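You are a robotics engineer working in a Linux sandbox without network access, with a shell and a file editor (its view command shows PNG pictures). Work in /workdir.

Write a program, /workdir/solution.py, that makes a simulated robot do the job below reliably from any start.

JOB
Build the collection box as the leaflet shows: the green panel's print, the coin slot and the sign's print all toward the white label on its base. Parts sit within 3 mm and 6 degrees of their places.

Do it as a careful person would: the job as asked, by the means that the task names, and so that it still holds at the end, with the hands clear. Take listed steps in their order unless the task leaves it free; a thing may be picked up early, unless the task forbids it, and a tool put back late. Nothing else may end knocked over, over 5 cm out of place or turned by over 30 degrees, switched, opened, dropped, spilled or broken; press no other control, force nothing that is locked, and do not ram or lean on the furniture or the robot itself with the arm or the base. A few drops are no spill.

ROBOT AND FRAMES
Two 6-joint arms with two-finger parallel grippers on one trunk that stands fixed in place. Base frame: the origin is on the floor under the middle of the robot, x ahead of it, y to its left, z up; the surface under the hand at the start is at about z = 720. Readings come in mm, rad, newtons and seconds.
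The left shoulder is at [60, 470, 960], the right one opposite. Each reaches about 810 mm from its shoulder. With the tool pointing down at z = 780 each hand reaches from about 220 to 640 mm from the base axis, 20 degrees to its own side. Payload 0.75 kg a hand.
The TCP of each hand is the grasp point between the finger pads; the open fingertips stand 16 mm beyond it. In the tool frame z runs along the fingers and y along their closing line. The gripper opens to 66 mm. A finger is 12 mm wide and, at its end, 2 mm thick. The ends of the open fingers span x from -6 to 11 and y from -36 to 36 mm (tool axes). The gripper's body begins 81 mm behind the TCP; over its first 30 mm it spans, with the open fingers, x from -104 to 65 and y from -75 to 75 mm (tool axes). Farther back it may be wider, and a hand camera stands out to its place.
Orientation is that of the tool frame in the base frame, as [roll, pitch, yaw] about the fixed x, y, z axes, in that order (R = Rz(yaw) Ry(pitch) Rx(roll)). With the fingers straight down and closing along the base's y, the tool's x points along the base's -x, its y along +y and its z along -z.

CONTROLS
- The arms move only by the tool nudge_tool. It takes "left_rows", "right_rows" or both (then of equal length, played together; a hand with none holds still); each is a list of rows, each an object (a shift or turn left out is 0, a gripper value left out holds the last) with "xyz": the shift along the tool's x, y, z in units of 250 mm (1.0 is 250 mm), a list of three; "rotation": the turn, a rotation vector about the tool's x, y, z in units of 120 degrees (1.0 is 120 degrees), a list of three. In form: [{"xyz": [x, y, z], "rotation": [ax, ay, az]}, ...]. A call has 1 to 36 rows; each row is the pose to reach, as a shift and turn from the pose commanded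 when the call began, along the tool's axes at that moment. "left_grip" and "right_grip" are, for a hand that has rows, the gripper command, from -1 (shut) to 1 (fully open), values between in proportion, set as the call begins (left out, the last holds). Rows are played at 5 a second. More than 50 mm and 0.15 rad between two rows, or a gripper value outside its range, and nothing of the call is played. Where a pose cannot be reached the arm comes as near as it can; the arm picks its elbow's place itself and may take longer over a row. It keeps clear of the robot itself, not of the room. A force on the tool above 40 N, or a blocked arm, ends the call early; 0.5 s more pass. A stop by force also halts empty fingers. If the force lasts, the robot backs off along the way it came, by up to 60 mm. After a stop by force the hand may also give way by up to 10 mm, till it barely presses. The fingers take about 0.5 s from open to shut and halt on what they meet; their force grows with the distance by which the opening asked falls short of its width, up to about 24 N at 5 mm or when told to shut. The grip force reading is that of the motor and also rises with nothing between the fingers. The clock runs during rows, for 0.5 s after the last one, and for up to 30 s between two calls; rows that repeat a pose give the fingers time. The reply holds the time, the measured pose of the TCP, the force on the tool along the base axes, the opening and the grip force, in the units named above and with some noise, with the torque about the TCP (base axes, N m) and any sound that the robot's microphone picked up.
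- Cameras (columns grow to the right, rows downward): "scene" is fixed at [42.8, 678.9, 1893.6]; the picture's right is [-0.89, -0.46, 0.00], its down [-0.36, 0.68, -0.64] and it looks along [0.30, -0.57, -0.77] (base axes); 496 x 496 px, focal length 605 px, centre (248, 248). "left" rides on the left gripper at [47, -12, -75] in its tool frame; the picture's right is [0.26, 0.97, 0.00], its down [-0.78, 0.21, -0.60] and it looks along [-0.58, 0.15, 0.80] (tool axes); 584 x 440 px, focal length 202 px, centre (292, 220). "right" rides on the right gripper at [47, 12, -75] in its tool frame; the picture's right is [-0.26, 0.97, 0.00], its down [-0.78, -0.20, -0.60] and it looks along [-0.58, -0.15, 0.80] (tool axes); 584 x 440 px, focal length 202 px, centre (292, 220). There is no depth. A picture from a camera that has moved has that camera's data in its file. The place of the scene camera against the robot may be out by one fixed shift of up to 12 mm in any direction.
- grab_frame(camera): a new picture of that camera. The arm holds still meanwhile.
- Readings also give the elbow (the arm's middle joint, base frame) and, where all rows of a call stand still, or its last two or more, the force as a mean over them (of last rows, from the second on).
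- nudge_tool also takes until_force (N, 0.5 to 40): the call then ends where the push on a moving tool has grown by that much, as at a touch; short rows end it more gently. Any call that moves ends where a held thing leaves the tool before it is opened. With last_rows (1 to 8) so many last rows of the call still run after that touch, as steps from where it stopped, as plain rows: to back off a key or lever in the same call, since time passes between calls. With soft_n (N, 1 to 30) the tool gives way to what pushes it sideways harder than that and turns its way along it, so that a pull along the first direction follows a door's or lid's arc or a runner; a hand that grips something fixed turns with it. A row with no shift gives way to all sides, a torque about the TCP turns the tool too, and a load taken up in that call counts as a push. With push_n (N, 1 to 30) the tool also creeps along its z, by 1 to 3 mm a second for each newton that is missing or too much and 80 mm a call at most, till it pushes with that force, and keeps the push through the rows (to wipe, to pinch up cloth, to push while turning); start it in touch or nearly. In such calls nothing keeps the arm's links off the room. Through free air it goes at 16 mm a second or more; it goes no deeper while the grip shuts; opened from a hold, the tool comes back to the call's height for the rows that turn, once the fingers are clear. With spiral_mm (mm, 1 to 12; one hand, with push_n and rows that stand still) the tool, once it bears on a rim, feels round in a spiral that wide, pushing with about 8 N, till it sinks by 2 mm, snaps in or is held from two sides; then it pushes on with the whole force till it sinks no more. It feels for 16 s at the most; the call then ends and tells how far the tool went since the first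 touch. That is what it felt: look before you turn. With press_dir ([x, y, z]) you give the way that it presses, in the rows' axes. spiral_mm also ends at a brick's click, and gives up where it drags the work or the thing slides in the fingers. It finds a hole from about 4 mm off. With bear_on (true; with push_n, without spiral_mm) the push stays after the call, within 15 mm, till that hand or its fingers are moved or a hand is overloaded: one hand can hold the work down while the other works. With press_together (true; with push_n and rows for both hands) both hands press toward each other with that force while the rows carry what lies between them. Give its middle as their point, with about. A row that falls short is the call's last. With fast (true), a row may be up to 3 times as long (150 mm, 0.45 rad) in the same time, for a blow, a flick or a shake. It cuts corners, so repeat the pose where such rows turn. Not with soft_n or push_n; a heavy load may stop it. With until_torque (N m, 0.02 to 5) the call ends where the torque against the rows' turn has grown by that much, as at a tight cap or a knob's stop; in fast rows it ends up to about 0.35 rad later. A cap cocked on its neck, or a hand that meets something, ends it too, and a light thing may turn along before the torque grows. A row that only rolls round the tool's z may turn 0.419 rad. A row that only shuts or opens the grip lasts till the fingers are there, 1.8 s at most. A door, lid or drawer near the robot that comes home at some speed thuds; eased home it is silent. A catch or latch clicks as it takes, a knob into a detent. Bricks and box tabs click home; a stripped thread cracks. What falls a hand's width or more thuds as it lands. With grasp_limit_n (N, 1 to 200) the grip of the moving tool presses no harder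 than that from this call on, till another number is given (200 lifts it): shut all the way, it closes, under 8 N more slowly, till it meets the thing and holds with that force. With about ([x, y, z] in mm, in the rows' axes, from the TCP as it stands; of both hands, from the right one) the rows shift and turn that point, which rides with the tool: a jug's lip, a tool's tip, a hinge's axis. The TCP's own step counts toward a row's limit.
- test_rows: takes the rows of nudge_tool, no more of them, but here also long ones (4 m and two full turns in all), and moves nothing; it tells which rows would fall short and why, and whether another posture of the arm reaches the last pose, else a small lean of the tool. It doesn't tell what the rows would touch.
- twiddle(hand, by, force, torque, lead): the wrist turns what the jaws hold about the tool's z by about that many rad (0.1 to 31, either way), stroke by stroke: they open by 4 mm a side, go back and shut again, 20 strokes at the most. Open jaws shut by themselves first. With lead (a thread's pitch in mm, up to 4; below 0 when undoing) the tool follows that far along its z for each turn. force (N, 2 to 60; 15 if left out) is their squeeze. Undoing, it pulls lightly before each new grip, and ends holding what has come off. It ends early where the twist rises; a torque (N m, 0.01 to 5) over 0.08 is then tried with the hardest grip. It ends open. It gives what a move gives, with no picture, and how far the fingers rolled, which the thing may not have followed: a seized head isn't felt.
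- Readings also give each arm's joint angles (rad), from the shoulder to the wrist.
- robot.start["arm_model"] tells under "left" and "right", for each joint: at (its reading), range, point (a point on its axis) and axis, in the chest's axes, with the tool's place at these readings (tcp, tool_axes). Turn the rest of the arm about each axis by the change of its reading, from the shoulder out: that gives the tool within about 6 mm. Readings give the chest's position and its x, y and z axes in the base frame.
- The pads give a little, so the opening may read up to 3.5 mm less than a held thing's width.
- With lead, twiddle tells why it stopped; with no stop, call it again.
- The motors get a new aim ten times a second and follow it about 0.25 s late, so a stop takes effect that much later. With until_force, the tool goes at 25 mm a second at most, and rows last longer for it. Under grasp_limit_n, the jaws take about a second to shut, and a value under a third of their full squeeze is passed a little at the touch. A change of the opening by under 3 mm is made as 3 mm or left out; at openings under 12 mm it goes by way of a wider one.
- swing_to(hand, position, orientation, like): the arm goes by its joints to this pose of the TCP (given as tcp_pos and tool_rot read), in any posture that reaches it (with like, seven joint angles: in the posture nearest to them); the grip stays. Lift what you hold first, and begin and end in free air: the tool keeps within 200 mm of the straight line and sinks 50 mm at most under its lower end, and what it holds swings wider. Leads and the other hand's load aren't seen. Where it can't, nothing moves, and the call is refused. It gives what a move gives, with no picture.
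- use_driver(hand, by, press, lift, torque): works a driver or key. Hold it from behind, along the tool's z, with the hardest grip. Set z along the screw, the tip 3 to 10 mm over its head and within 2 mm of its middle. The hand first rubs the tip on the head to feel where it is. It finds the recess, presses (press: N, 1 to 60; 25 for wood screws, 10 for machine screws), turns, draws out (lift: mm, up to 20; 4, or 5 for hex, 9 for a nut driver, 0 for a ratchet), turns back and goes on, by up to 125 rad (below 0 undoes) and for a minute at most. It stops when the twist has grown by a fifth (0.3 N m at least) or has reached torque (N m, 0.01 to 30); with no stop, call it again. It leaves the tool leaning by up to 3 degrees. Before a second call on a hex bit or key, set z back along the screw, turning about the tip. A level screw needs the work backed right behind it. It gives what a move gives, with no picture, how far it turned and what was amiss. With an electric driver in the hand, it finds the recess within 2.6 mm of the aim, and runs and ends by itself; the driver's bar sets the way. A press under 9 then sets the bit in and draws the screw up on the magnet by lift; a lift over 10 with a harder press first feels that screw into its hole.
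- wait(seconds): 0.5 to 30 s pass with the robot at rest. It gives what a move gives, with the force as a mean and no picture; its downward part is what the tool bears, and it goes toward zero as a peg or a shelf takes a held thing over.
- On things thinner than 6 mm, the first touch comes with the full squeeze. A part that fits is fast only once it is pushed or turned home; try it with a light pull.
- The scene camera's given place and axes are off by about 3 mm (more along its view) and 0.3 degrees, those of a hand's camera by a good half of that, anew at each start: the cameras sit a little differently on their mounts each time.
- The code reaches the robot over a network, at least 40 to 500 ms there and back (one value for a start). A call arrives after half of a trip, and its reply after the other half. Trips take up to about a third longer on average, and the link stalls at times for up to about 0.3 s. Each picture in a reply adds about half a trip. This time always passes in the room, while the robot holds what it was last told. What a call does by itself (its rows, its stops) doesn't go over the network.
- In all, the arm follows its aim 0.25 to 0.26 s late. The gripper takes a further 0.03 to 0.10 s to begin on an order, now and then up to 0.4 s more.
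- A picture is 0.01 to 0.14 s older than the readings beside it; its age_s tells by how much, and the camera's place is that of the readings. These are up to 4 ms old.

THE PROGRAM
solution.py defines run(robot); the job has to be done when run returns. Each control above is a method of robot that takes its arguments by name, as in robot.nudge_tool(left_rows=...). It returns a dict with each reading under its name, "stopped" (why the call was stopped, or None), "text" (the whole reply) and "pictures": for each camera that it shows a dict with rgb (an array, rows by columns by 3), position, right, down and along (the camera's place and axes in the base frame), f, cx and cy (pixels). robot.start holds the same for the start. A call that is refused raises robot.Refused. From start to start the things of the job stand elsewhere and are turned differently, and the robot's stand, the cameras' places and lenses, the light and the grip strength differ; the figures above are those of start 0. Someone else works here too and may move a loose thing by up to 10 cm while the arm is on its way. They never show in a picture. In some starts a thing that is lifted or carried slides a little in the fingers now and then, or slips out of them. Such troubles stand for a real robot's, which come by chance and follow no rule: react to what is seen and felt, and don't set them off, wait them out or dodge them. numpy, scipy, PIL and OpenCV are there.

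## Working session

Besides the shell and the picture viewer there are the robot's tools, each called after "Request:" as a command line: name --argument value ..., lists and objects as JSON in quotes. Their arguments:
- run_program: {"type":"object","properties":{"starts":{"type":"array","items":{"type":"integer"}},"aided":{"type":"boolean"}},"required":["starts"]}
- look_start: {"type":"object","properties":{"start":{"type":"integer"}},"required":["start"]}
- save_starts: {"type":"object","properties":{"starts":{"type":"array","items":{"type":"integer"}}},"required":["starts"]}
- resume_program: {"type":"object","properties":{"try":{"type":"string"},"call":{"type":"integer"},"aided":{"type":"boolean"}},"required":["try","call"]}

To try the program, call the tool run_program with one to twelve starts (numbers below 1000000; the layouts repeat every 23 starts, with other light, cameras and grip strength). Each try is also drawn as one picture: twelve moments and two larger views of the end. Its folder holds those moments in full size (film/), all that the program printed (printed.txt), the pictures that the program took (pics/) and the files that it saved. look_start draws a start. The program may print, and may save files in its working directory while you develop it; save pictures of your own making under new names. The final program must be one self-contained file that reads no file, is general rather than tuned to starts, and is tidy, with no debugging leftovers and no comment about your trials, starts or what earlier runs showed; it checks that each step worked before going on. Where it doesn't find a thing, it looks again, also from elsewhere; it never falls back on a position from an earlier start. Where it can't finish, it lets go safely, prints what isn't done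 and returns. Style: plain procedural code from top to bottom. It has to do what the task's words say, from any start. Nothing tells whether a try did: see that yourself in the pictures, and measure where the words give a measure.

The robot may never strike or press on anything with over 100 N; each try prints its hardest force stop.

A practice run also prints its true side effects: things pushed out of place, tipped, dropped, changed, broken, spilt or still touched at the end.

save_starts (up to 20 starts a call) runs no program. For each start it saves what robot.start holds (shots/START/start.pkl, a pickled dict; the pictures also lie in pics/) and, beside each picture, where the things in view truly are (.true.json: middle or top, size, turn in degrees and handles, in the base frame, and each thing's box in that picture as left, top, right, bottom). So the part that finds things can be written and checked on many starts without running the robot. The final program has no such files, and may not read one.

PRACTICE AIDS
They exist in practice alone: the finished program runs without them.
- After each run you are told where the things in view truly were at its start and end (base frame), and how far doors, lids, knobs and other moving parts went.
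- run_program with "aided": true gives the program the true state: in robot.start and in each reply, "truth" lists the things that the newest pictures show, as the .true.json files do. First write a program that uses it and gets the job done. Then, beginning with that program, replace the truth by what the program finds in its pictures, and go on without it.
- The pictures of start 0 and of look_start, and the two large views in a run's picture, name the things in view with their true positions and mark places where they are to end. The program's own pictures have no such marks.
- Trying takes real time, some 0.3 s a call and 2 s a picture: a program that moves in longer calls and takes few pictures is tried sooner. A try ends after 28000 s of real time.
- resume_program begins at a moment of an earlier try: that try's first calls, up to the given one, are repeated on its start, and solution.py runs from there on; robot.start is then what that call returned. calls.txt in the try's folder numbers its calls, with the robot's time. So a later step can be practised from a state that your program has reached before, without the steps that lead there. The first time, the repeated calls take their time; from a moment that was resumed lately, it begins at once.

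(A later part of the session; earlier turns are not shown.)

```bash
cd /workdir && cat src/b_vision.py src/c_motion.py
```

```text
# ---------------------------------------------------------------- seeing

# Colours against the table's: brightness, warmth and greenness, as logarithms.
COLOURS = {"table": ((-0.1, 0, 0), (0.3, 0.12, 0.08)),
           "wood": ((-0.8, 0.9, 0.03), (0.35, 0.25, 0.1)),
           "post": ((-0.35, 0.65, 0.08), (0.3, 0.22, 0.1)),
           "dark": ((-1.45, 0.55, 0), (0.4, 0.3, 0.1)),
           "hole": ((-2.8, 0.9, 0), (0.65, 0.9, 0.5)),
           "green": ((-2.0, -0.1, 0.95), (0.5, 0.4, 0.25)),
           "yellow": ((-1.1, 1.9, 0.6), (0.4, 0.5, 0.25))}


def snap(hand):
    picture = world["robot"].grab_frame(camera=hand)["pictures"][hand]
    view = dict(hand=hand, camera=hand + " camera", f=picture["f"], centre=np.array([picture["cx"], picture["cy"]]) - 0.5,
                image=cv2.GaussianBlur(picture["rgb"].astype(np.float32), (0, 0), 0.6))
    if hand not in world["white"]:
        points = spots(range(280, 640, 10), range(-500, 450, 10), TABLE)
        colours = pixels_at(view, project(view, points[in_view(view, points, [])]))
        colours = colours[colours.sum(1) > np.percentile(colours.sum(1), 50)]
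        world["white"][hand] = np.median(colours, axis=0)
    view["image"] *= 200 / world["white"][hand]
    return view


def project(view, points):
    local = apply(inv(where(view["camera"])), points)
    return local[..., :2] / np.maximum(local[..., 2:], 1e-3) * view["f"] + view["centre"]


def pixels_at(view, pixels):
    grid = pixels.reshape(len(pixels), -1, 2).astype(np.float32)
    colours = cv2.remap(view["image"], grid[..., 0], grid[..., 1], cv2.INTER_CUBIC, borderMode=cv2.BORDER_REPLICATE)
    return colours.reshape(*pixels.shape[:-1], 3)


def likeness(colours, kind):
    """From 0 to 1, how much the colours look like this material."""
    red, green, blue = np.moveaxis(np.log((np.maximum(colours, 0) + 6) / 206), -1, 0)
    tone = np.stack([(red + green + blue) / 3, red - blue, green - (red + blue) / 2], axis=-1)
    return 1 / (1 + (norm((tone - COLOURS[kind][0]) / COLOURS[kind][1]) / 2) ** 6)


def depth_to(eye, points, pose, solids):
    """At what share of the way to each point the line of sight first meets one of the solids."""
    back = inv(pose)
    origin, depth = apply(back, eye), np.full(len(points), np.inf)
    rays = apply(back, points) - origin
    for planes in solids:
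        rates = rays @ planes[:, :3].T + 1e-9
        meets = -(planes[:, :3] @ origin + planes[:, 3]) / rates
        enter, leave = np.where(rates < 0, meets, 0).max(1), np.where(rates > 0, meets, np.inf).min(1)
        depth = np.where(enter < leave, np.minimum(depth, enter), depth)
    return depth


def in_view(view, points, things, slack=0):
    """Which points lie in the picture, and at most slack mm behind a gripper or one of the things."""
    camera, pixels = where(view["camera"]), project(view, points)
    seen = ((pixels > 4) & (pixels < 2 * view["centre"] - 4)).all(1) & (apply(inv(camera), points)[:, 2] > 20)
    screens = [(where(name), SHAPES[name]["solids"]) for name in things]
    for hand in HANDS:
        screens += hand_solids(where(hand), gap(hand))[:2 if hand == view["hand"] else 3]
    for pose, solids in screens:
        seen[seen] = depth_to(camera[:3, 3], points[seen], pose, solids) > 1 - slack / norm(points[seen] - camera[:3, 3])
    return seen


def known_things():
    return [name for name in SHAPES if where(name)[2, 3] > 0]


def riders(name):
    return [other for other in SHAPES if world["parent"][other] == name]


def colour_spots(name):
    """Where which colour shows, on the thing and on the parts that stand in it."""
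    return SHAPES[name]["colours"] + [(kind, apply(world["pose"][part], points))
                                      for part in riders(name) for kind, points in SHAPES[part]["colours"]]


def pixel_rates(view, name, points, directions):
    """How far each point of a thing moves in the picture, along its direction, with each error."""
    camera = where(view["camera"])
    local = apply(inv(camera), points)
    slope = np.c_[directions, -(directions * local[:, :2]).sum(1) / local[:, 2]] * view["f"] / local[:, 2:]
    slope = slope @ camera[:3, :3].T
    return np.c_[slope, np.cross(points, slope)] @ (twists_of(name) - twists_of(view["camera"]))


def breadth(view, points):
    """How many pixels broad an edge shows at these points; close to the lens its rounding tells."""
    return np.hypot(1, 0.4 * view["f"] / norm(points - where(view["camera"])[:3, 3]))


def edge_samples(view, name):
    """Points along the thing's visible edges: pixels, normals, rates, the number on the same edge, and how broad it shows."""
    camera, pose = where(view["camera"]), where(name)
    edges = apply(pose, SHAPES[name]["edges"])
    counts = np.ceil(norm(edges[:, 1] - edges[:, 0]) * view["f"] / norm(edges.mean(1) - camera[:3, 3]) / 2).astype(int)
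    index = np.repeat(np.arange(len(edges)), counts)
    along = (edges[:, 1] - edges[:, 0])[index]
    points = edges[index, 0] + along * np.concatenate([(np.arange(n) + 0.5) / n for n in counts])[:, None]
    pixels = project(view, points)
    tangents = project(view, points + along / counts[index, None]) - pixels
    stride = np.ceil(3.5 * breadth(view, points) / (norm(tangents) + 1e-6)).astype(int)
    keep = in_view(view, points, known_things()) & (np.arange(len(index)) % stride == 0) & (norm(tangents) > 0.3)
    index, points, pixels, tangents = index[keep], points[keep], pixels[keep], tangents[keep]
    normals = tangents[:, ::-1] * (-1, 1) / norm(tangents)[:, None]
    # Of edges that run too close together to be told apart, only those on the outline are used.
    sight = [apply(camera, np.c_[(pixels + side * normals - view["centre"]) / view["f"], np.ones(len(pixels))]) for side in (-0.4, 0.4)]
    inner = np.isfinite([depth_to(camera[:3, 3], ends, pose, SHAPES[name]["solids"]) for ends in sight]).all(0)
    a, b = cKDTree(pixels).query_pairs(4, output_type="ndarray").T
    close = (index[a] != index[b]) & (abs((normals[a] * normals[b]).sum(1)) > 0.95)
    close &= abs(((pixels[a] - pixels[b]) * normals[a]).sum(1)) < 2.5
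    keep = ~(inner & np.isin(np.arange(len(index)), np.r_[a[close], b[close]]))
    index, points, pixels, normals = index[keep], points[keep], pixels[keep], normals[keep]
    return pixels, normals, pixel_rates(view, name, points, normals), np.bincount(index, minlength=1)[index], breadth(view, points)


def edge_peaks(view, pixels, normals, reach):
    """The places and strengths (0 to 1) of the clearest changes of colour along each normal."""
    steps = np.arange(-reach - 1.5, reach + 1.6, 0.5)
    line = pixels[:, None] + steps[:, None] * normals[:, None]
    profile = np.mean([pixels_at(view, line + k * normals[:, None, ::-1] * (-1, 1)) for k in (-1.5, 0, 1.5)], axis=0)
    change = norm(profile[:, 4:] - profile[:, :-4]) * np.sqrt(150 / (profile[:, 2:-2].mean(2).clip(0) + 30))
    before, here, after = change[:, :-2], change[:, 1:-1], change[:, 2:]
    places = steps[3:-3] + 0.25 * (before - after) / np.minimum(before - 2 * here + after, -1e-6)
    strengths = np.where((here >= before) & (here > after), here ** 2 / (here ** 2 + 28 ** 2), 0)
    best = np.argsort(-strengths, axis=1)[:, :3 + reach // 4]
    return np.take_along_axis(places, best, 1), np.take_along_axis(strengths, best, 1)


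def align(rates, places, strengths, weights, starts, widths):
    """From each start, draws the model's edges onto the peaks; gives the best end and its matches."""
    size = rates.shape[1]
    for width in widths:
        fits = strengths * np.exp(-0.5 * np.square((places - (starts @ rates.T)[..., None]) / width))
        match, target = fits.max(2), places[np.arange(len(places)), fits.argmax(2)]
        pull = (match * weights / max(1, width / 1.5) ** 2)[..., None] * rates
        information = rates.T @ pull + np.eye(size)
        scores = 0.3 * match @ weights - 0.5 * np.square(starts).sum(1)
        starts = np.linalg.solve(information, (target[:, None] @ pull).transpose(0, 2, 1))[..., 0]
    best = scores.argmax()
    return starts[best], information[best], match[best]


def fit(views, names):
    """Updates the filter from the edges of these things; gives the share of each one's edges that matched."""
    values, vectors = np.linalg.eigh(world["cov"])
    root = vectors[:, values > 1e-9] * np.sqrt(values[values > 1e-9])
    state = np.zeros(root.shape[1])
    for limit, tries in ((36, 48), (8, 24), (4, 1)):
        samples = [(view, name, *edge_samples(view, name)) for view in views for name in names]
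        samples = [sample for sample in samples if len(sample[2])]
        if sum(len(sample[2]) for sample in samples) < 10:
            return dict.fromkeys([*names, "all"], 0.0)
        rates, counts, broad = (np.concatenate([sample[k] for sample in samples]) for k in (4, 5, 6))
        reach = int(np.clip(3 * np.percentile(norm(rates @ root), 90) + 2, 4, limit))
        places, strengths = map(np.concatenate, zip(*[edge_peaks(sample[0], *sample[2:4], reach) for sample in samples]))
        rates, places = rates @ root / broad[:, None], places / broad[:, None]
        sizes, modes = np.linalg.eigh(rates.T @ rates)
        modes = modes.T[sizes > min(0.0025, sizes[-1] / 2)]
        rates, now = rates @ modes.T, modes @ state
        scatter = chance.normal(size=(tries, len(now))) * np.linspace(0, 1.3, tries)[:, None]
        scatter *= np.minimum(1, reach / 2 / (abs(scatter @ rates.T * broad).max(1, keepdims=True) + 1e-6))
        widths = np.r_[np.geomspace(max(1, reach / 5 / broad.mean()), 0.8, 8), 0.8, 0.8]
        weights = 20 / (3 + counts)    # a long edge counts little more than a short one
        found, information, match = align(rates, places + (rates @ now)[:, None], strengths, weights, now + scatter, widths)
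        correct(root @ (modes.T @ found - state))
        state = modes.T @ found
    root = root @ modes.T
    world["cov"] = world["cov"] - root @ (np.eye(len(found)) - np.linalg.inv(information)) @ root.T
    owners = np.concatenate([[sample[1]] * len(sample[2]) for sample in samples])
    parts = {"all": weights, **{name: weights * (owners == name) for name in names}}
    return {name: part @ (match > 0.25) / (part.sum() + 10) for name, part in parts.items()}


def search(view, name, middle, reach):
    """The level poses near a place at which the thing's colours suit the picture best, best first."""
    cell, margin = 4, 40
    size = int(2 * reach / cell)
    axis = (np.arange(size + 2 * margin) - size / 2 - margin) * cell
    groups = []
    for kind, points in colour_spots(name):
        plane = spots(middle[0] + axis, middle[1] + axis, TABLE + points[0, 2])
        suits = likeness(pixels_at(view, project(view, plane).reshape(len(axis), -1, 2)), kind)
        suits[~in_view(view, plane, []).reshape(suits.shape)] = 0.2
        groups.append((cv2.blur(suits, (2, 2)).astype(np.float32), points))
    yaws = np.arange(-180, 180, 4)
    scores = np.zeros((len(yaws), size, size), np.float32)
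    for score, yaw in zip(scores, yaws):
        for suits, points in groups:
            cells = np.round(apply(level(0, 0, 0, yaw), points)[:, :2] / cell + 0.5).astype(int) + margin
            score += np.log(0.1 + sum(suits[i:i + size, j:j + size] for i, j in cells) / len(cells)) / len(groups)
    poses = []
    for _ in range(8):
        k, i, j = np.unravel_index(scores.argmax(), scores.shape)
        poses.append((np.exp(scores[k, i, j]), level(middle[0] + axis[i + margin], middle[1] + axis[j + margin], TABLE, yaws[k])))
        scores[np.arange(k - 6, k + 7) % len(yaws), max(0, i - 6):i + 7, max(0, j - 6):j + 7] = -9
    return poses


def place_seen(view, name, pose):
    """Starts a thing afresh on the table, known only by where it shows in the picture."""
    assume(name, None, pose, [60, 60, 0.2, 0.05, 0.05, 3])
    rates = pixel_rates(view, name, apply(pose, [(0, 0, 20)] * 2), np.eye(2))
    gain = world["cov"] @ rates.T
    world["cov"] = world["cov"] - gain @ np.linalg.solve(rates @ gain + 16 * np.eye(2), gain.T)


def agreement(view, name):
    """How well the thing's colours show where it is thought to be, and how much of it is in view."""
    shares, cover = [], 1.0
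    for kind, points in colour_spots(name):
        points = apply(where(name), points)
        cover = min(cover, in_view(view, points, []).mean())
        seen = in_view(view, points, known_things(), 6)
        if seen.sum() > 1:
            shares.append(0.05 + 0.95 * likeness(pixels_at(view, project(view, points[seen])), kind).mean())
    return np.prod(shares) ** (1 / len(shares)) if shares else 0.0, cover


def detect(view, name, middle, reach):
    """Tries the likeliest poses of a thing in the picture, and keeps the best if it is good."""
    memory, tried = remember(), []
    for suits, pose in search(view, name, middle, reach):
        place_seen(view, name, pose)
        shares = fit([view], [name, *riders(name)])
        colours, cover = agreement(view, name)
        tried.append((colours * shares[name] * min(1, 0.4 + cover), cover, remember()))
        restore(memory)
    quality, cover, state = max(tried, key=lambda entry: entry[0])
    if quality > 0.58 and cover > 0.45:
        restore(state)
        return True
    return False


def confirm(view, name, *others):
    """Fits a thing where it is thought to be; undoes that if the picture does not bear it out.

    After a poor fit the arm's errors are doubted, since edges may have locked on to their neighbours.
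    """
    memory, tried = remember(), []
    for doubt in (0, 0.7, 2):
        loosen(view["hand"], doubt * np.ones(6))
        share = fit([view], [name, *others])["all"]
        tried.append((share - 0.02 * doubt, remember()))
        restore(memory)
        if share > 0.88:
            break
    share = keep_best(tried)
    if share > 0.68 or share > 0.58 and agreement(view, name)[0] > 0.75:
        return True
    restore(memory)
    return False


# ---------------------------------------------------------------- moving

def rest_offset(hand, joints):
    """How far each joint's aim lies from the joint when friction holds it neither way."""
    return SAG * tool_rates(*forward(hand, joints))[2] + world["drift"][hand]


def take_up_aim(hand):
    """Takes it that the arm is aimed at the place where it rests."""
    world["goal"][hand] = read_joints(hand)
    world["aim"][hand] = read_joints(hand) + rest_offset(hand, read_joints(hand))


def play(hand, aims, opening=None, **options):
    """Sends joint aims as rows; gives why the arm stopped early, if it did."""
    if opening is not None:
        options[hand + "_grip"] = opening / 33 - 1
    while aims:
        back, rows = inv(forward(hand, world["aim"][hand])[0]), []
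        while aims and len(rows) < 36 and (not rows or norm(rows[-1]["rotation"]) < 1.3):
            world["aim"][hand] = aims.pop(0)
            step = back @ forward(hand, world["aim"][hand])[0]
            rows.append({"xyz": (step[:3, 3] / 250).tolist(), "rotation": (turn_of(step) / 120).tolist()})
        before = read_joints(hand)
        world["reply"] = world["robot"].nudge_tool(**{hand + "_rows": rows}, **options)
        loosen(hand, 0.02 + 0.15 * np.sqrt(norm(read_joints(hand) - before)) * np.ones(6))
        if world["reply"]["stopped"]:
            take_up_aim(hand)
            return world["reply"]["stopped"]
    return None


def move(hand, poses, pace=30, touching=False, **options):
    """Takes the tool along straight lines through the poses, at most pace mm a row.

    Each joint is aimed beyond its goal by its sag and its friction.  In free air the way starts
    where the arm is, and the miss at its end is learnt; in touch it goes on from the last goal.
    """
    offset = world["offset"][hand]
    joints = (world["goal"][hand] if touching else read_joints(hand)) + offset
    lead = world["aim"][hand] - (joints - offset) - rest_offset(hand, joints - offset)
    aims = []
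    for pose in poses:
        first, start = joints, forward(hand, joints)[0]
        far = norm(turn_of(inv(start) @ pose)) > 20 or norm(pose[:3, 3] - start[:3, 3]) > 150
        last = solve(hand, pose, None if far else first)[0]
        rows = int(np.ceil(1.3 * max(norm(pose[:3, 3] - start[:3, 3]) / pace, abs(last - first).max() / min(0.11, pace / 100), 0.1)))
        for share in np.arange(1, rows + 1) / rows:
            share -= 0.3 * np.sin(2 * np.pi * share) / (2 * np.pi)
            guess = first + (last - first) * share
            waypoint = forward(hand, guess)[0]
            waypoint[:3, 3] = start[:3, 3] + (pose[:3, 3] - start[:3, 3]) * share
            previous, joints = joints, solve(hand, waypoint, guess)[0]
            lead = np.clip(lead + 4 * (joints - previous), -PLAY, PLAY)
            aims.append(joints - offset + rest_offset(hand, joints - offset) + lead)
    world["goal"][hand] = joints - offset
    stopped = play(hand, in_short_steps(hand, aims + aims[-1:]), **options)
    if not touching:
        drift = np.clip(world["drift"][hand] + 0.6 * (world["goal"][hand] - read_joints(hand)), -0.04, 0.04)
        world["drift"][hand], world["aim"][hand] = 0.8 * drift, world["aim"][hand] - 0.2 * drift
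    return stopped


def in_short_steps(hand, aims):
    """Puts more aims in between wherever a row would be too long."""
    steps = [world["aim"][hand]]
    while aims:
        step = inv(forward(hand, steps[-1])[0]) @ forward(hand, aims[0])[0]
        if norm(step[:3, 3]) > 45 or norm(turn_of(step)) > 8:
            aims = [(steps[-1] + aims[0]) / 2] + aims
        else:
            steps, aims = steps + aims[:1], aims[1:]
    return steps[1:]


def settle(hand, pose, within=1.0, pace=30, opening=None):
    """Moves to a pose in free air and corrects the miss."""
    for _ in range(4):
        stopped = move(hand, [pose], pace, opening=opening)
        miss = inv(pose) @ where(hand)
        if stopped or max(norm(miss[:3, 3]), 1.5 * norm(turn_of(miss))) < within:
            return stopped
        pace, opening = 4, None
    return None


def pressing(hand, pose, force):
    """Where to send the tool so that it stays at the pose while it presses down with a force."""
    rates = tool_rates(*forward(hand, read_joints(hand)))
    give = rates @ (GIVE * rates[2] * -force)
    return frame(pose[:3, 3] + give[:3], give[3:] / DEG) @ frame(-pose[:3, 3]) @ pose


def set_fingers(hand, opening):
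    play(hand, [world["aim"][hand]] * 5, opening)


def grip_pose(point, face, lean):
    """The tool's pose for a pinch at a point: turned about the upright, then leant about its closing line."""
    return frame(point, (0, 0, face)) @ frame(turn=(0, lean, 0)) @ DOWN @ frame(-PINCH)
```

```bash
cd /workdir && cat src/d_job.py
```

```text
# ---------------------------------------------------------------- finding

# Where each hand looks over the table from: x, y, z of its pinch, its turn and its lean.
LOOKOUTS = {"left": [(370, 80, 990, 0, -6), (420, 270, 990, 0, -14), (400, 90, 970, 0, -22),
                     (480, 330, 970, 0, -16), (310, 60, 1010, 0, 0), (320, 290, 1010, 0, 0)],
            "right": [(330, -330, 1020, 0, -6), (460, -330, 990, 0, -12), (400, -170, 990, 0, -10),
                      (300, -330, 1020, 0, 4), (450, -250, 980, 0, -24), (320, -90, 1010, 0, -4)]}
PARKED = {"left": (330, 300, 1020), "right": (330, -330, 1020)}
NUDGED = [4, 4, 0, 0, 0, 2]    # how far a thing on the table may lie from where it was last seen


def held_by(hand):
    return next(iter(riders(hand)), None)


def corners_of(names):
    return np.vstack([apply(where(name), SHAPES[name]["edges"]).reshape(-1, 3) for name in names])


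def clear_height():
    """The height at which the fingertips, or what they carry, pass over all the parts."""
    standing = [name for name in SHAPES if world["parent"][name] not in HANDS]
    return 35 + max(TABLE + 124, corners_of(standing)[:, 2].max())


def rise(hand):
    """Goes straight up, slowly at first, till the hand can pass over the parts."""
    lowest = where(held_by(hand))[2, 3] if held_by(hand) else apply(where(hand), PINCH)[2]
    start, height = where(hand), clear_height() - lowest
    if height > 30:
        move(hand, [raised(start, 26)], 6, touching=True)
    if height > 5:
        move(hand, [raised(start, height)], 20)


def park(hand):
    rise(hand)
    move(hand, [grip_pose(PARKED[hand], 0, -10)])


def survey(hand, names):
    """Looks for things on the table from one lookout after the other; tells whether all were found."""
    for x, y, z, face, lean in LOOKOUTS[hand]:
        move(hand, [grip_pose((x, y, z), face, lean)])
        view = snap(hand)
        names = [name for name in names if not detect(view, name, (470, y), 300)]
        if "base" in known_things() and "base" not in names:
            confirm(view, "base")
        if not names:
            return True
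    return False


def look(hand, *names):
    return confirm(snap(hand), *dict.fromkeys(names))


def look_over(hand, name):
    """Checks from above that a thing on the table is still in its place; if not, finds it anew."""
    loosen(name, NUDGED)
    view = snap(hand)
    if confirm(view, name):
        return True
    detect(view, name, where(name)[:2, 3], 130) or survey(hand, [name])
    return False


def contrast(view, name, points, ground):
    """How far the colours at points of a part differ from those of its ground."""
    colours, plain = (pixels_at(view, project(view, apply(where(name), some))).clip(0) + 10 for some in (points, ground))
    return norm(np.log(colours / np.median(plain, axis=0)))


def read_grooves(view, name):
    """Turns the post's frame so that its grooves lie where its top shows them; tells whether it does."""
    notches = np.vstack([spots((6.5, 8), (-3, -2), 116), spots((-3, -2), (6.5, 8), 116)])
    turns = [level(0, 0, 0, yaw) for yaw in (0, 90, 180, 270)]
    depths = [contrast(view, name, apply(turn, notches), spots((-3, 0, 3), (-3, 0, 3), 116)).mean() for turn in turns]
    note("grooves", np.array(depths))  #DEV
    assume(name, holder_of(name), world["pose"][name] @ turns[np.argmax(depths)], STOCK[name][2])
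    return max(depths) > 0.5 + sorted(depths)[-2]


def read_print(view, name):
    """Turns the part's frame so that its front is the printed face; tells whether the face is in view."""
    face = np.array([(x, 0, z) for x in range(-24, 25, 2) for z in range(30, 82, 2)], float)
    face = face[in_view(view, apply(where(name), face), [])]
    if len(face) < 400:
        return False
    printed = np.mean(contrast(view, name, face, face) > 0.5)
    note("print", name, printed, len(face))  #DEV
    if (printed > 0.1) != (apply(inv(where(name)), where(view["camera"])[:3, 3])[1] < 0):
        assume(name, holder_of(name), world["pose"][name] @ level(0, 0, 0, 180), STOCK[name][2])
    return True


def bumps(pose, points):
    """Whether the gripper, with its tool at this pose, meets any of the points."""
    return any((apply(inv(part), points) @ planes[:, :3].T + planes[:, 3]).max(1).min() < 0
               for part, solids in hand_solids(pose, 10) for planes in solids)


def best_grip(name, options):
    """Of (hand, grip, lean, poses of the thing), the hand and grip that reach all poses freely, with the least lean."""
    others = corners_of([other for other in known_things() if other != name])
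    best, best_worth = (None, None), -np.inf
    for hand, grip, lean, poses in sorted(options, key=lambda option: abs(option[2])):
        cost = 0.008 * abs(lean) + 0.01 * max(0, -lean - 8)
        if 0.4 - cost > best_worth and not any(bumps(pose @ grip, others) for pose in poses):
            margin = min(0.4, *[room(hand, pose @ grip) for pose in poses])
            if margin > -0.15 and margin - cost > best_worth:
                best, best_worth = (hand, grip), margin - cost
    return best


# ---------------------------------------------------------------- the base

WORKPLACE = (362, -30)    # where both arms reach the whole height of the box


def free_place(yaw):
    """A place for the base that both arms reach, with a clear way there."""
    start = where("base")
    others = np.vstack([apply(where(name), fringe(x, y, 0)) for name, x, y in
                        (("lid", 68, 68), ("post block", 120, 25), ("panel block", 120, 65))])
    best, best_cost = None, np.inf
    for x in range(362, 440, 8):
        for y in range(-110, 40, 8):
            goal = level(x, y, TABLE, yaw)
            clear = min(abs(apply(inv(between(start, goal, share)), others)[:, :2]).max(1).min() - 72 for share in (0.3, 0.6, 1))
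            cost = np.hypot(x - WORKPLACE[0], y - WORKPLACE[1]) + 4 * max(0, 18 - clear)
            if cost < best_cost:
                best, best_cost = goal, cost
    return best


def pinch_base(hand, grip):
    """Comes down to the base, looking at it on the way, and pinches the outer wall of a socket."""
    move(hand, [raised(where("base") @ grip, 150)], opening=28)
    if not look_over(hand, "base"):
        return False
    for height in (50, 22):
        settle(hand, where("base") @ grip @ frame((0, 0, -height)), 1.5)
        if not look(hand, "base"):
            return False
    settle(hand, where("base") @ grip @ frame((0, 0, -12)), 1.0, 6)
    move(hand, [where("base") @ grip], 4)
    set_fingers(hand, 0)
    note("gap", gap(hand))  #DEV
    return 10 < gap(hand) < 16


def draw_base_near():
    """Slides the base to where both arms reach it, turning it a little toward square with the robot."""
    yaw = yaw_of(where("base"))
    yaw += np.clip((45 - yaw) % 90 - 45, -22, 22)
    for _ in range(6):
        start, goal = where("base"), free_place(yaw)
        if norm(start[:2, 3] - goal[:2, 3]) < 20:
            return True
        poses = (raised(start, 50), start, between(start, goal, 0.5), goal)
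        hand, grip = best_grip("base", [
            (hand, level(0, 0, 0, side) @ grip_pose((x, 65.2, 24), face, lean) @ frame((0.8, 0, 8)), lean, poses)
            for hand in HANDS for side in (0, 90, 180, 270) for x in (-48, 48) for face in (0, 180)
            for lean in (0, 12, -12, 24, -24, 34, -34)])
        if hand is None:
            return False
        note("drag", hand, six(goal), six(grip))  #DEV
        if pinch_base(hand, grip):
            hand_over("base", hand, np.ones(6))
            move(hand, [goal @ inv(world["pose"]["base"])], 12, touching=True)
            end = where("base")
            assume("base", None, level(end[0, 3], end[1, 3], TABLE, yaw_of(end)), [3, 3, 0.2, 0.05, 0.05, 3])
        move(hand, [where(hand)], opening=28)
        move(hand, [where(hand) @ frame((0, 0, -20))], 10)
        rise(hand)
        look_over(hand, "base")
        if hand == "left":
            park(hand)
    return False


# ---------------------------------------------------------------- the parts

SOCKETS = [level(-48, -48, 8, 0), level(48, -48, 8, 90), level(48, 48, 8, 180), level(-48, 48, 8, 270)]
SEATED = [0.3, 0.3, 0.2, 0.2, 0.2, 1]    # how far a part that is home may lie from its place

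# For each kind of part: the point of the pinch, the part's thickness there, the opening to come with,
# how deep it goes into its seat, its half sizes there, and by how many degrees it is tilted to go in.
# Its way in is a list of strokes with a check after each.  A stroke is a list of steps:
# the force to press with, then the inset, height, share of the tilt and swing that poised() takes.
KINDS = {
    "post": dict(pinch=(-2.5, -2.5, 50), thick=20, opening=38, depth=16, half=(10, 10), tilt=(5, 5), way=[
        [(0, 2.5, -2.5, 1), (1.2, -4, -2.5, 1), (1.5, -3, -6, 0.7)],
        [(1, -1, -10, 0.5), (1.5, 0, -14, 0), (3.5, 0, -16, 0)]]),
    "panel": dict(pinch=(0, 0, 58), thick=3, opening=24, depth=100, half=(42.5, 1.5), tilt=(6, 6), way=[
        [(0, (2.2, 1), -3, 1), (1, (2.2, -7), -3, 1), (0.5, (0, -1), -5, 1)],
        [(0, (-2.5, 0), -6, 1, -1), (0, (-2.5, 0), -11.5, 1, -1), (1, (-2.5, -7), -11, 1, 5), (0.5, (-1, -1), -11, 0.5)],
        [(0.5, 0, -18, 0), (0.5, 0, -95, 0), (2.5, 0, -100, 0)]]),
    "lid": dict(pinch=(0, 3.8, 25), thick=22, opening=44, depth=9, half=(58, 58), tilt=(2, 2), way=[
        [(0, -3, -3, 1)], [(0.5, 7, -3.5, 1)], [(1, 2, -6, 0), (2.5, 0, -9, 0)]]),
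    "sign": dict(pinch=(0, 0, 68), thick=4, opening=26, depth=13, half=(18, 2), tilt=(7, 6), way=[
        [(0, (5, 1), -3, 1), (1, (5, -7), -3, 1)], [(1, (-6, 0), -4, 1), (1, (-3, 0), -7, 1)],
        [(1, 0, -11, 0), (2.5, 0, -13, 0)]])}


def kind_of(name):
    return KINDS["post" if name in POSTS else "panel" if name in PANELS else name]


def holder_of(name):
    """The thing on the table that the part stands in, or the part itself."""
    return name if world["parent"][name] is None else holder_of(world["parent"][name])


def plan_seats():
    """Gives each part the thing that takes it and its place there; the far sockets are filled first."""
    sockets = sorted(SOCKETS, key=lambda socket: -norm((where("base") @ socket)[:3, 3] - shoulder("right")))
    walls = [level(0, 50.5, 24), level(-50.5, 0, 24, 90), level(50.5, 0, 24, 90), level(0, -50.5, 24)]
    world["seat"] = {name: ("base", place) for name, place in zip([*POSTS, *PANELS, "lid"], [*sockets, *walls, level(0, 0, 115)])}
    world["seat"]["sign"] = ("lid", level(0, 3.8, 23.5))


def shoulder(hand):
    return apply(world["chest"], world["model"][hand]["point"][1])


def home(name):
    seat, place = world["seat"][name]
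    return where(seat) @ place


def deviation(name):
    """The part's shift and turn from its place."""
    pose = inv(home(name)) @ where(name)
    return pose[:3, 3], turn_of(pose)


def other_hand(hand):
    return HANDS[1 - HANDS.index(hand)]


def stand_by(hand):
    """Has the idle hand watch the box from the side; tells whether it sees it."""
    for _ in range(3):
        middle = where("base")[:2, 3]
        away = shoulder(hand)[:2] - middle
        pose = grip_pose((*(middle + 215 * away / norm(away)), 935), np.arctan2(*-away[::-1]) / DEG, -30)
        if norm(pose[:3, 3] - where(hand)[:3, 3]) > 30:
            rise(hand)
            move(hand, [pose], opening=66)
        if look_over(hand, "base"):
            return True
    return False


def inspect(hand, name):
    """Looks at a part in its holder, and reads which way its grooves or its print face."""
    part = where(name)
    if name in POSTS:
        poses = [where(holder_of(name)) @ grip_pose(world["pose"][name][:3, 3] + (0, 0, 150), face, 0) for face in (0, 180)]
    else:
        side = np.sign(apply(inv(part), shoulder(hand))[1])
        poses = [part @ grip_pose((0, 50 * side, 160), -90 * side, -5)]
    move(hand, [max(poses, key=lambda pose: room(hand, pose))], opening=60)
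    if not look_over(hand, holder_of(name)):
        return False
    view = snap(hand)
    return confirm(view, holder_of(name), name) and (read_grooves if name in POSTS else read_print)(view, name)


def choose_grip(hand, name):
    """The pinch that suits both the part's holder and its seat; posts are pinched across their row."""
    kind, options = kind_of(name), []
    poses = [where(name), raised(where(name), clear_height() - 25 - where(name)[2, 3]),
             home(name), raised(home(name), max(50, kind["depth"] + 15))]
    for face in (0, 90, 180, 270) if name in POSTS else (0, 180):
        point = np.array(kind["pinch"], float)
        if name in POSTS:
            point[1 - face // 90 % 2] = 0
        if name not in POSTS or abs((world["pose"][name] @ level(0, 0, 0, face))[0, 0]) > 0.7:
            options += [(hand, grip_pose(point, face, lean), lean, poses) for lean in (0, 8, -8, 15, -15, 22, -22, 30, -30)]
    grip = best_grip(name, options)[1]
    note(name, "grip", six(grip) if grip is not None else None, grip is not None and [round(float(room(hand, p @ grip)), 2) for p in poses])  #DEV
    return grip


def holds(hand, name):
    return -2.5 < gap(hand) - kind_of(name)["thick"] < 1.5


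def take(hand, name):
    """Comes down over a part, looking at it on the way, and pinches it."""
    kind, holder = kind_of(name), holder_of(name)
    rise(hand)
    if name in (*POSTS, "front panel", "sign") and holder != "base" and not inspect(hand, name):
        return
    grip = choose_grip(hand, name)
    if grip is None:
        return
    move(hand, [raised(where(name) @ grip, clear_height() - apply(where(name) @ grip, PINCH)[2])], opening=kind["opening"])
    if not look_over(hand, holder):
        return
    for height in (overhang(name) + 12, 8):
        settle(hand, raised(where(name) @ grip, height), 1.5, 15)
        if not look(hand, holder, name):
            return
    settle(hand, where(name) @ grip, 1.2, 5)
    set_fingers(hand, 0)
    note("gap", gap(hand))  #DEV
    if holds(hand, name):
        # The fingers centre the part and turn it square to their faces.
        miss = inv(where(hand)) @ where(name) @ grip
        assume(name, hand, inv(grip), np.zeros(6))
        shift_in_pinch(name, [0.7, 0.15, 0.7, 1.2, 1, 0.4], (apply(miss, PINCH) - PINCH) * (1, 0, 1), turn_of(miss)[1])
        rise(hand)
        measure_held([snap(hand)], name, [])
        note("in hand", six(grip @ world["pose"][name]))  #DEV
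    else:
        draw_back(hand, name)


def overhang(name):
    """How far the part stands up beyond the pinch."""
    return SHAPES[name]["edges"][..., 2].max() - kind_of(name)["pinch"][2]


def draw_back(hand, name):
    """Opens the fingers and draws them off the part."""
    move(hand, [where(hand)], opening=kind_of(name)["opening"])
    move(hand, [where(hand) @ frame((0, 0, -overhang(name) - 15))], 12)
    rise(hand)


def shift_in_pinch(name, spread, shift=0, swing=0):
    """Shifts a held part, swings it about the closing line, and adds doubt about it in the tool's axes."""
    world["pose"][name] = frame(PINCH + shift, (0, swing, 0)) @ frame(-PINCH) @ world["pose"][name]
    loosen(name, spread, inv(world["pose"][name]) @ frame(PINCH))


def seek_held(view, name):
    """Finds a part that has slid or swung far in the fingers."""
    memory, tried = remember(), []
    down = -where(view["hand"])[2, :3] * (1, 0, 1)
    for slide in np.arange(-8, overhang(name), 1.5):
        for swing in chance.normal(size=3) * (1, 6, 22):
            shift_in_pinch(name, [2, 0.1, 1.5, 1.5, 3, 0.4], slide * down, swing)
            tried.append((fit([view], [name])[name], remember()))
            restore(memory)
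    keep_best(tried)


def fit_held(views, name, others, slip, doubt, handicap):
    """Tries a fit of a held part, with doubt about its slip and the arms; gives its worth and its result."""
    memory = remember()
    shift_in_pinch(name, slip * np.array([0.6, 0.03, 0.6, 0.4, 2.5, 0.2]))
    for view in views:
        loosen(view["hand"], doubt * np.ones(6))
    shares, result = fit(views, [name, *others]), remember()
    restore(memory)
    return (shares[name] + shares["all"]) / 2 - handicap, result


def measure_held(views, name, others):
    """Fits a held part, allowing for more slip if the fit is poor; gives the share of the edges that match."""
    tried = [fit_held(views, name, others, 1, 0, 0)]
    if tried[0][0] < 0.86:
        tried += [fit_held(views, name, others, 4, 0, 0.03), fit_held(views, name, others, 1, 0.8, 0.03)]
    if max(worth for worth, _ in tried) < 0.78:
        seek_held(views[0], name)
        tried.append(fit_held(views, name, others, 2, 0, 0.05))
    return keep_best(tried)


def look_at_box(hand, name):
    """Takes a picture with each hand and finds the box in the idle hand's; gives the pictures and the box's parts."""
    standing = [part for part in POSTS + ["lid"] if world["parent"][part] == "base" and part != name]
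    loosen("base", [1, 1, 0, 0, 0, 0.7])
    for part in standing:
        assume(part, *world["seat"][part], [0.3, 0.3, 0.2, 1.2, 1.2, 1] if part in POSTS else [2, 2, 0.5, 0.3, 0.3, 1.5])
    views = [snap(hand), snap(other_hand(hand))]
    return views if confirm(views[1], "base", *standing) else None, ["base", *standing]


def watch(hand, name):
    """Measures the box and the held part with both cameras; tells whether both are plainly seen."""
    views, box = look_at_box(hand, name)
    seen = holds(hand, name) and views is not None and measure_held(views, name, box) > 0.68
    if not seen: note("!unseen", gap(hand))  #DEV
    return seen


def poised(name, lead, inset, height, tilt, swing=0):
    """The pose of a part over its seat, tilted down toward its lead corner.

    That corner lies by inset inside the seat's corner, at a height over the seat's rim,
    and the part is swung about it so that its other end goes that far toward the lead side.
    """
    kind = kind_of(name)
    corner = np.r_[lead * kind["half"], 0]
    angles = lead * kind["tilt"] * tilt
    pose = frame(corner + (*(-lead * inset), kind["depth"] + height), (0, 0, -lead.prod() * swing / kind["half"][0] / 2 / DEG))
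    return home(name) @ pose @ frame(turn=(-angles[1], angles[0], 0)) @ frame(-corner)


def holding_at(name, pose):
    """The tool's pose that has the held part at this pose."""
    return pose @ inv(world["pose"][name])


def make_stroke(hand, name, lead, stroke):
    """Makes one stroke of the way in; tells whether the part has come as deep as it should."""
    poses = [pressing(hand, holding_at(name, poised(name, lead, *step)), force) for force, *step in stroke]
    _, inset, height, *tilt = stroke[-1]
    move(hand, poses, 2 if height > -50 else 5, touching=True)
    if not watch(hand, name):
        return False
    note("   stroke", stroke[-1], corners(name, lead))  #DEV
    underside = np.c_[oblong(*kind_of(name)["half"]), np.zeros(4)]
    short = apply(where(name), underside) - apply(poised(name, lead, inset, height, *tilt), underside)
    return short[:, 2].max() < 2 - 0.04 * height


def insert(hand, name):
    """One try at bringing the held part home."""
    kind = kind_of(name)
    lead = np.sign(apply(inv(home(name)), shoulder(hand))[:2])
    inset = kind["way"][0][0][1]
    rise(hand)
    if not stand_by(other_hand(hand)):
        return False
    move(hand, [holding_at(name, poised(name, lead, inset, clear_height() - home(name)[2, 3] - kind["depth"], 1))])
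    if not watch(hand, name):
        return False
    settle(hand, holding_at(name, poised(name, lead, inset, 9, 1)), 1.5, 10)
    if not watch(hand, name):
        return False
    settle(hand, holding_at(name, poised(name, lead, inset, 3, 1)), 0.9, 3)
    note("hover", lead, corners(name, lead))  #DEV
    for stroke in kind["way"]:
        if not any(holds(hand, name) and make_stroke(hand, name, lead, stroke) for _ in range(2)):
            return False
    return True


def is_home(hand, name):
    """Whether both cameras show the part in its place."""
    seat, place = world["seat"][name]
    assume(name, seat, place, [1, 1, 2, 1, 1, 1.5])
    views, box = look_at_box(hand, name)
    share = fit(views, [name, *box])[name] if views else 0
    shift, turn = deviation(name)
    note("left", share, shift, turn)  #DEV
    if share < 0.55 or norm(shift) > 3.5:
        note("!nothome")  #DEV
        return False
    assume(name, seat, place, SEATED)
    return True


def let_go(hand, name):
    """Takes the push off the part, and leaves it standing in its seat."""
    move(hand, [holding_at(name, home(name))], 3, touching=True)
    hand_over(name, world["seat"][name][0], SEATED)
    draw_back(hand, name)


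def set_down(hand):
    """Puts the held part down on the freest spot of the table; flat parts are laid on their side."""
    name = held_by(hand)
    others = corners_of([other for other in known_things() if other != name])
    places = spots(range(340, 520, 20), range(-220, 140, 20) if hand == "right" else range(0, 380, 20), TABLE + 2)
    place = max(places, key=lambda place: norm(others[:, :2] - place[:2]).min())
    pose = level(*place, yaw_of(where(name)))
    if kind_of(name)["thick"] < 10:
        pose = pose @ frame(turn=(-50 * np.sign(apply(inv(pose), shoulder(hand))[1]), 0, 0))
    rise(hand)
    move(hand, [holding_at(name, raised(pose, clear_height() - TABLE))])
    move(hand, [holding_at(name, pose)], 6, until_force=12)
    hand_over(name, None, NUDGED)
    move(hand, [where(hand)], opening=66)


def install(hand, name):
    """Takes a part and brings it home, going back to the step that is needed whenever one fails."""
    for _ in range(12):
        if not held_by(hand):
            if stand_by(other_hand(hand)):
                take(hand, name)
        elif not holds(hand, name):
            note("!lost", gap(hand))  #DEV
            return False
        elif insert(hand, name):
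            let_go(hand, name)
            if is_home(hand, name):
                return True
    return False


def run(robot):
    begin(robot)
    to_do = [*POSTS, *PANELS, "lid", "sign"]
    try:
        found = survey("left", ["base", "lid", "sign block"])
        park("left")
        if found and survey("right", ["post block", "panel block"]) and draw_base_near():
            plan_seats()
            while to_do:
                if to_do[0] == "lid":
                    park("left")
                if not install("left" if to_do[0] in ("lid", "sign") else "right", to_do[0]):
                    break
                to_do.pop(0)
        for hand in HANDS:
            if held_by(hand):
                set_down(hand)
            park(hand)
    except robot.Refused as reason:
        print("The robot refused a move:", reason)
    print("Not done: " + ", ".join(to_do) if to_do else "The collection box is built.")
```

```bash
cd /workdir && cat dev/build.sh dev/wrap.py dev/ed.py dev/sm.py dev/t17.py; ls; ls dev
```

```text
#!/bin/bash
# build.sh [experiment file]   -> solution.py with the dev harness;  build.sh final -> the tidy program
cd /workdir
if [ "$1" = final ]; then cat src/[a-y]_*.py | grep -v '#DEV$' > solution.py
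else (cat src/[a-y]_*.py; echo; echo "VERBOSE = ${V:-0}"; [ -n "$1" ] && cat "$1"; cat dev/wrap.py) > solution.py; fi
python3 -c "import ast;ast.parse(open('solution.py').read())" && wc -l solution.py


# ======================= development harness (not part of the final program)
import pickle, time, traceback
np.set_printoptions(precision=2, suppress=True, linewidth=220)
LOG = []; CALLS = [0]; TR = []
def state():
    s = {k: (v.copy() if hasattr(v, 'copy') else v) for k, v in world.items() if k not in ('robot', 'reply')}
    s['reply'] = {k: v for k, v in world['reply'].items() if k not in ('pictures',)}
    return s
def note(*a):
    TR.append('%3d %5.0f ' % (CALLS[0], world['reply']['clock']) + ' '.join(('%.2f' % x if isinstance(x, float) else str(x)) for x in a))
def six(T): return np.r_[T[:3, 3], turn_of(T)]
def corners(name, lead):
    k = kind_of(name); c = np.r_[lead * k['half'], 0]; P = inv(home(name)) @ where(name)
    a = (apply(P, c) - c) * np.r_[-lead, 1] - (0, 0, k['depth']); c2 = c * (-1, 1, 1); b = (apply(P, c2) - c2) * np.r_[-lead, 1] - (0, 0, k['depth'])
    return 'A%s B%s turn%s base%s' % (a.round(1), b.round(1), turn_of(P).round(1), six(where('base'))[[0, 1, 5]].round(1))
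class Proxy:
    def __init__(s, r): s.r = r; s.start = r.start; s.Refused = r.Refused
    def __getattr__(s, n):
        f = getattr(s.r, n)
        def g(**k):
            r = f(**k); CALLS[0] += 1
            if n == 'grab_frame':
                p = r['pictures'][k['camera']]
                LOG.append(dict(call=CALLS[0], hand=k['camera'], before=state(), pic={a: b for a, b in p.items() if a != 'rgb'}, truth=r.get('truth'), fits=[]))
            else:
                snd = [l for l in r['text'].split('\n') if any(w in l.lower() for w in ('sound', 'hear', 'click', 'thud'))]
                if r.get('stopped') or snd: note('REPLY', n, r.get('stopped'), snd)
            return r
        return g
_fit, _move, _detect, _run = fit, move, detect, run
QUIET = [0]
def fit(views, names, *a):
    view = views[0]; b = {n: inv(where(view['camera'])) @ where(n) for n in names}
    r = _fit(views, names, *a)
    if not QUIET[0]:
        note('fit', ''.join(v['hand'][0] for v in views), '%.2f' % r['all'], ' '.join('%s=%.2f(%.1f)' % (n.replace('post ', 'p'), r[n], norm(apply(inv(where(view['camera'])) @ where(n), (0, 0, 20)) - apply(b[n], (0, 0, 20)))) for n in names))
        for e in LOG[-len(views):]: e['fits'].append(list(names)); e['fitted'] = state()
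    return r
def detect(view, name, *a):
    QUIET[0] += 1; r = _detect(view, name, *a); QUIET[0] -= 1
    note('detect', name, r, six(where(name)) if r else ''); return r
_agreement = agreement
def agreement(view, name):
    r = _agreement(view, name)
    if not QUIET[0]: TR[-1] += ' col %.2f/%.1f' % r
    return r
MOVES = []
def move(hand, poses, *a, **k):
    q0 = read_joints(hand); r = _move(hand, poses, *a, **k)
    m = where(hand) @ inv(poses[-1]); e = np.r_[where(hand)[:3, 3] - poses[-1][:3, 3], turn_of(m)]
    MOVES.append((CALLS[0], hand, q0, read_joints(hand), world['goal'][hand], world['aim'][hand], e, k.get('touching', False)))
    if VERBOSE: note('  move', hand[0], e.round(1), np.round(world['reply'][hand + '_wrist_force']))
    return r
_measure_held = measure_held
def measure_held(views, name, others):
    b = world['pose'][name]; r = _measure_held(views, name, others)
    for e in LOG[-len(views):]: e['fitted'] = state()
    d = world['pose'][name] @ inv(b); s = apply(d, PINCH) - PINCH
    if norm(s) > 2.5 or norm(turn_of(d)) > 5: note('!slid %.0f/%.0f' % (norm(s), norm(turn_of(d))), s, turn_of(d))
    return r
def checkpoint(tag):
    pickle.dump(state(), open('ck_%s.pkl' % tag, 'wb')); note('CHECKPOINT', tag, 'call', CALLS[0])
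def resume(robot, run, call):
    e = [e for e in pickle.load(open('/workdir/runs/%s/log.pkl' % run, 'rb'))[0] if e['call'] == call][0]
    world.clear(); world.update(e.get('fitted', e['before'])); world['robot'] = robot; CALLS[0] = call
def run(robot):
    t0 = time.process_time()
    try:
        _run(Proxy(robot))
    except Exception:
        TR.append(traceback.format_exc()); print(traceback.format_exc()[-600:])
    finally:
        note('END cpu', time.process_time() - t0, {h: (world['offset'][h] / DEG).round(1) for h in HANDS})
        pickle.dump((LOG, MOVES, state()), open('log.pkl', 'wb')); open('trace.txt', 'w').write('\n'.join(TR) + '\n')
A,B,C,D=['/workdir/src/%s.py'%x for x in ('a_core','b_vision','c_motion','d_job')]
def sub(f,a,b,n=1):
    s=open(f).read(); assert a in s,(f,a); open(f,'w').write(s.replace(a,b,n))
def between(f,a,b,new):
    s=open(f).read(); i=s.index(a); j=s.index(b,i) if b else len(s); open(f,'w').write(s[:i]+new+s[j:])
# short summary of runs: sm.py 016
import sys,glob,re
for f in sorted(glob.glob('/workdir/runs/%s*/trace.txt'%sys.argv[1]),key=lambda f:int(f.split('start')[1].split('/')[0])):
    out=[];cur=''
    for l in open(f):
        w=l.split()
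        if len(w)<3: continue
        t=' '.join(w[2:])
        if ' grip ' in t: out.append('| %s@%s'%(t.split(' grip')[0].replace('post ','p').replace(' panel','').replace(' pane',''),w[0]))
        elif t.startswith('hover'): out.append('h')
        elif t.startswith('stroke'): out[-1]+='.'
        elif t.startswith('detect') and 'False' in t: out.append('NO-'+t.split(' False')[0][7:].replace(' ','')+'@'+w[0])
        elif t.startswith('detect') and int(w[0])>12: out.append('refound-'+t.split(' True')[0][7:].replace(' ','')+'@'+w[0])
        elif t.startswith('drag'): out.append('drag-'+w[3][0])
        elif t.startswith('gap') and not any(abs(float(w[3])-g)<.6 for g in (13.7,19.2,1.9,21.8,3)): out.append('GAP%s@%s'%(w[3],w[0]))
        elif t.startswith('print'): out.append('pr'+w[-2])
        elif t.startswith('REPLY'): out.append('{%s %s}'%(w[0],t[17:90]))
        elif t.startswith('!'): out.append('%s@%s'%(t[:14].split('[')[0].strip(),w[0]))
        elif 'Error' in l: out.append(l[:100])
        elif t.startswith('END'): out.append('END@%s'%w[0])
    print(f.split('/')[-2],' '.join(out))
from lib import *
import sys
def cands(view,name,middle,reach):
    memory,out=remember(),[]
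    for suits,pose in search(view,name,middle,reach):
        place_seen(view,name,pose); sh=fit([view],[name])[name]; c,cov=agreement(view,name)
        out.append((c*sh*min(1,.4+cov),suits,sh,c,cov,*six(where(name))[[0,1,5]])); restore(memory)
    return np.array(sorted(out,reverse=True))
for a in sys.argv[1:]:
    run,name,calls=a.split(':'); LOG=load(run)[0]
    for c in calls.split(','):
        e=min(LOG,key=lambda e:abs(e['call']-int(c))); v=at(e); assume(name,None,NOWHERE,np.zeros(6))
        print(run,name,c); print(cands(v,name,(470,where(e['hand'])[1,3]),300)[:3])
dev
pics
runs
shots
solution.py
src
start0
a.txt
a2.py
a3.py
a4.pkl
a4.py
a5.py
b.txt
build.sh
c_base.py
c_fing.py
c_fing2.py
c_fing3.py
c_lid.py
c_pan.py
c_post.py
c_sign.py
cal.py
e.py
e2.py
e3.py
e4.py
e5.py
ed.py
ex.py
explib.py
explib2.py
fing.pkl
geo.py
kin.py
lib.py
lid.pkl
m.png
m2.png
m3.png
m4.png
m5.png
m7.png
mm.py
mont.py
plot.py
r1.pkl
r2.pkl
s0.png
s1.png
s10.png
s11.png
s12.png
s13.png
s14.png
s15.png
s16.png
s17.png
s18.png
s19.png
s2.png
s20.png
s21.png
s22.png
s23.png
s24.png
s25.png
s26.png
s27.png
s28.png
s29.png
s3.png
s30.png
s31.png
s4.png
s5.png
s6.png
s7.png
s8.png
s9.png
show.py
sm.py
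src_015
src_ctx2
src_ctx3
src_ctx4
t1.py
t10.py
t11.py
t12.py
t13.py
t14.py
t15.py
t16.py
t17.py
t18.py
t19.py
t2.py
t20.py
t21.py
t22.py
t23.py
t24.py
t25.py
t26.py
t27.py
t28.py
t29.py
t3.py
t30.py
t31.py
t32.py
t33.py
t33b.py
t34.py
t35.py
t4.py
t5.py
t6.py
t7.py
t8.py
t9.py
tab.py
v.py
wrap.py
x1.py
x2.py
x3.py
```

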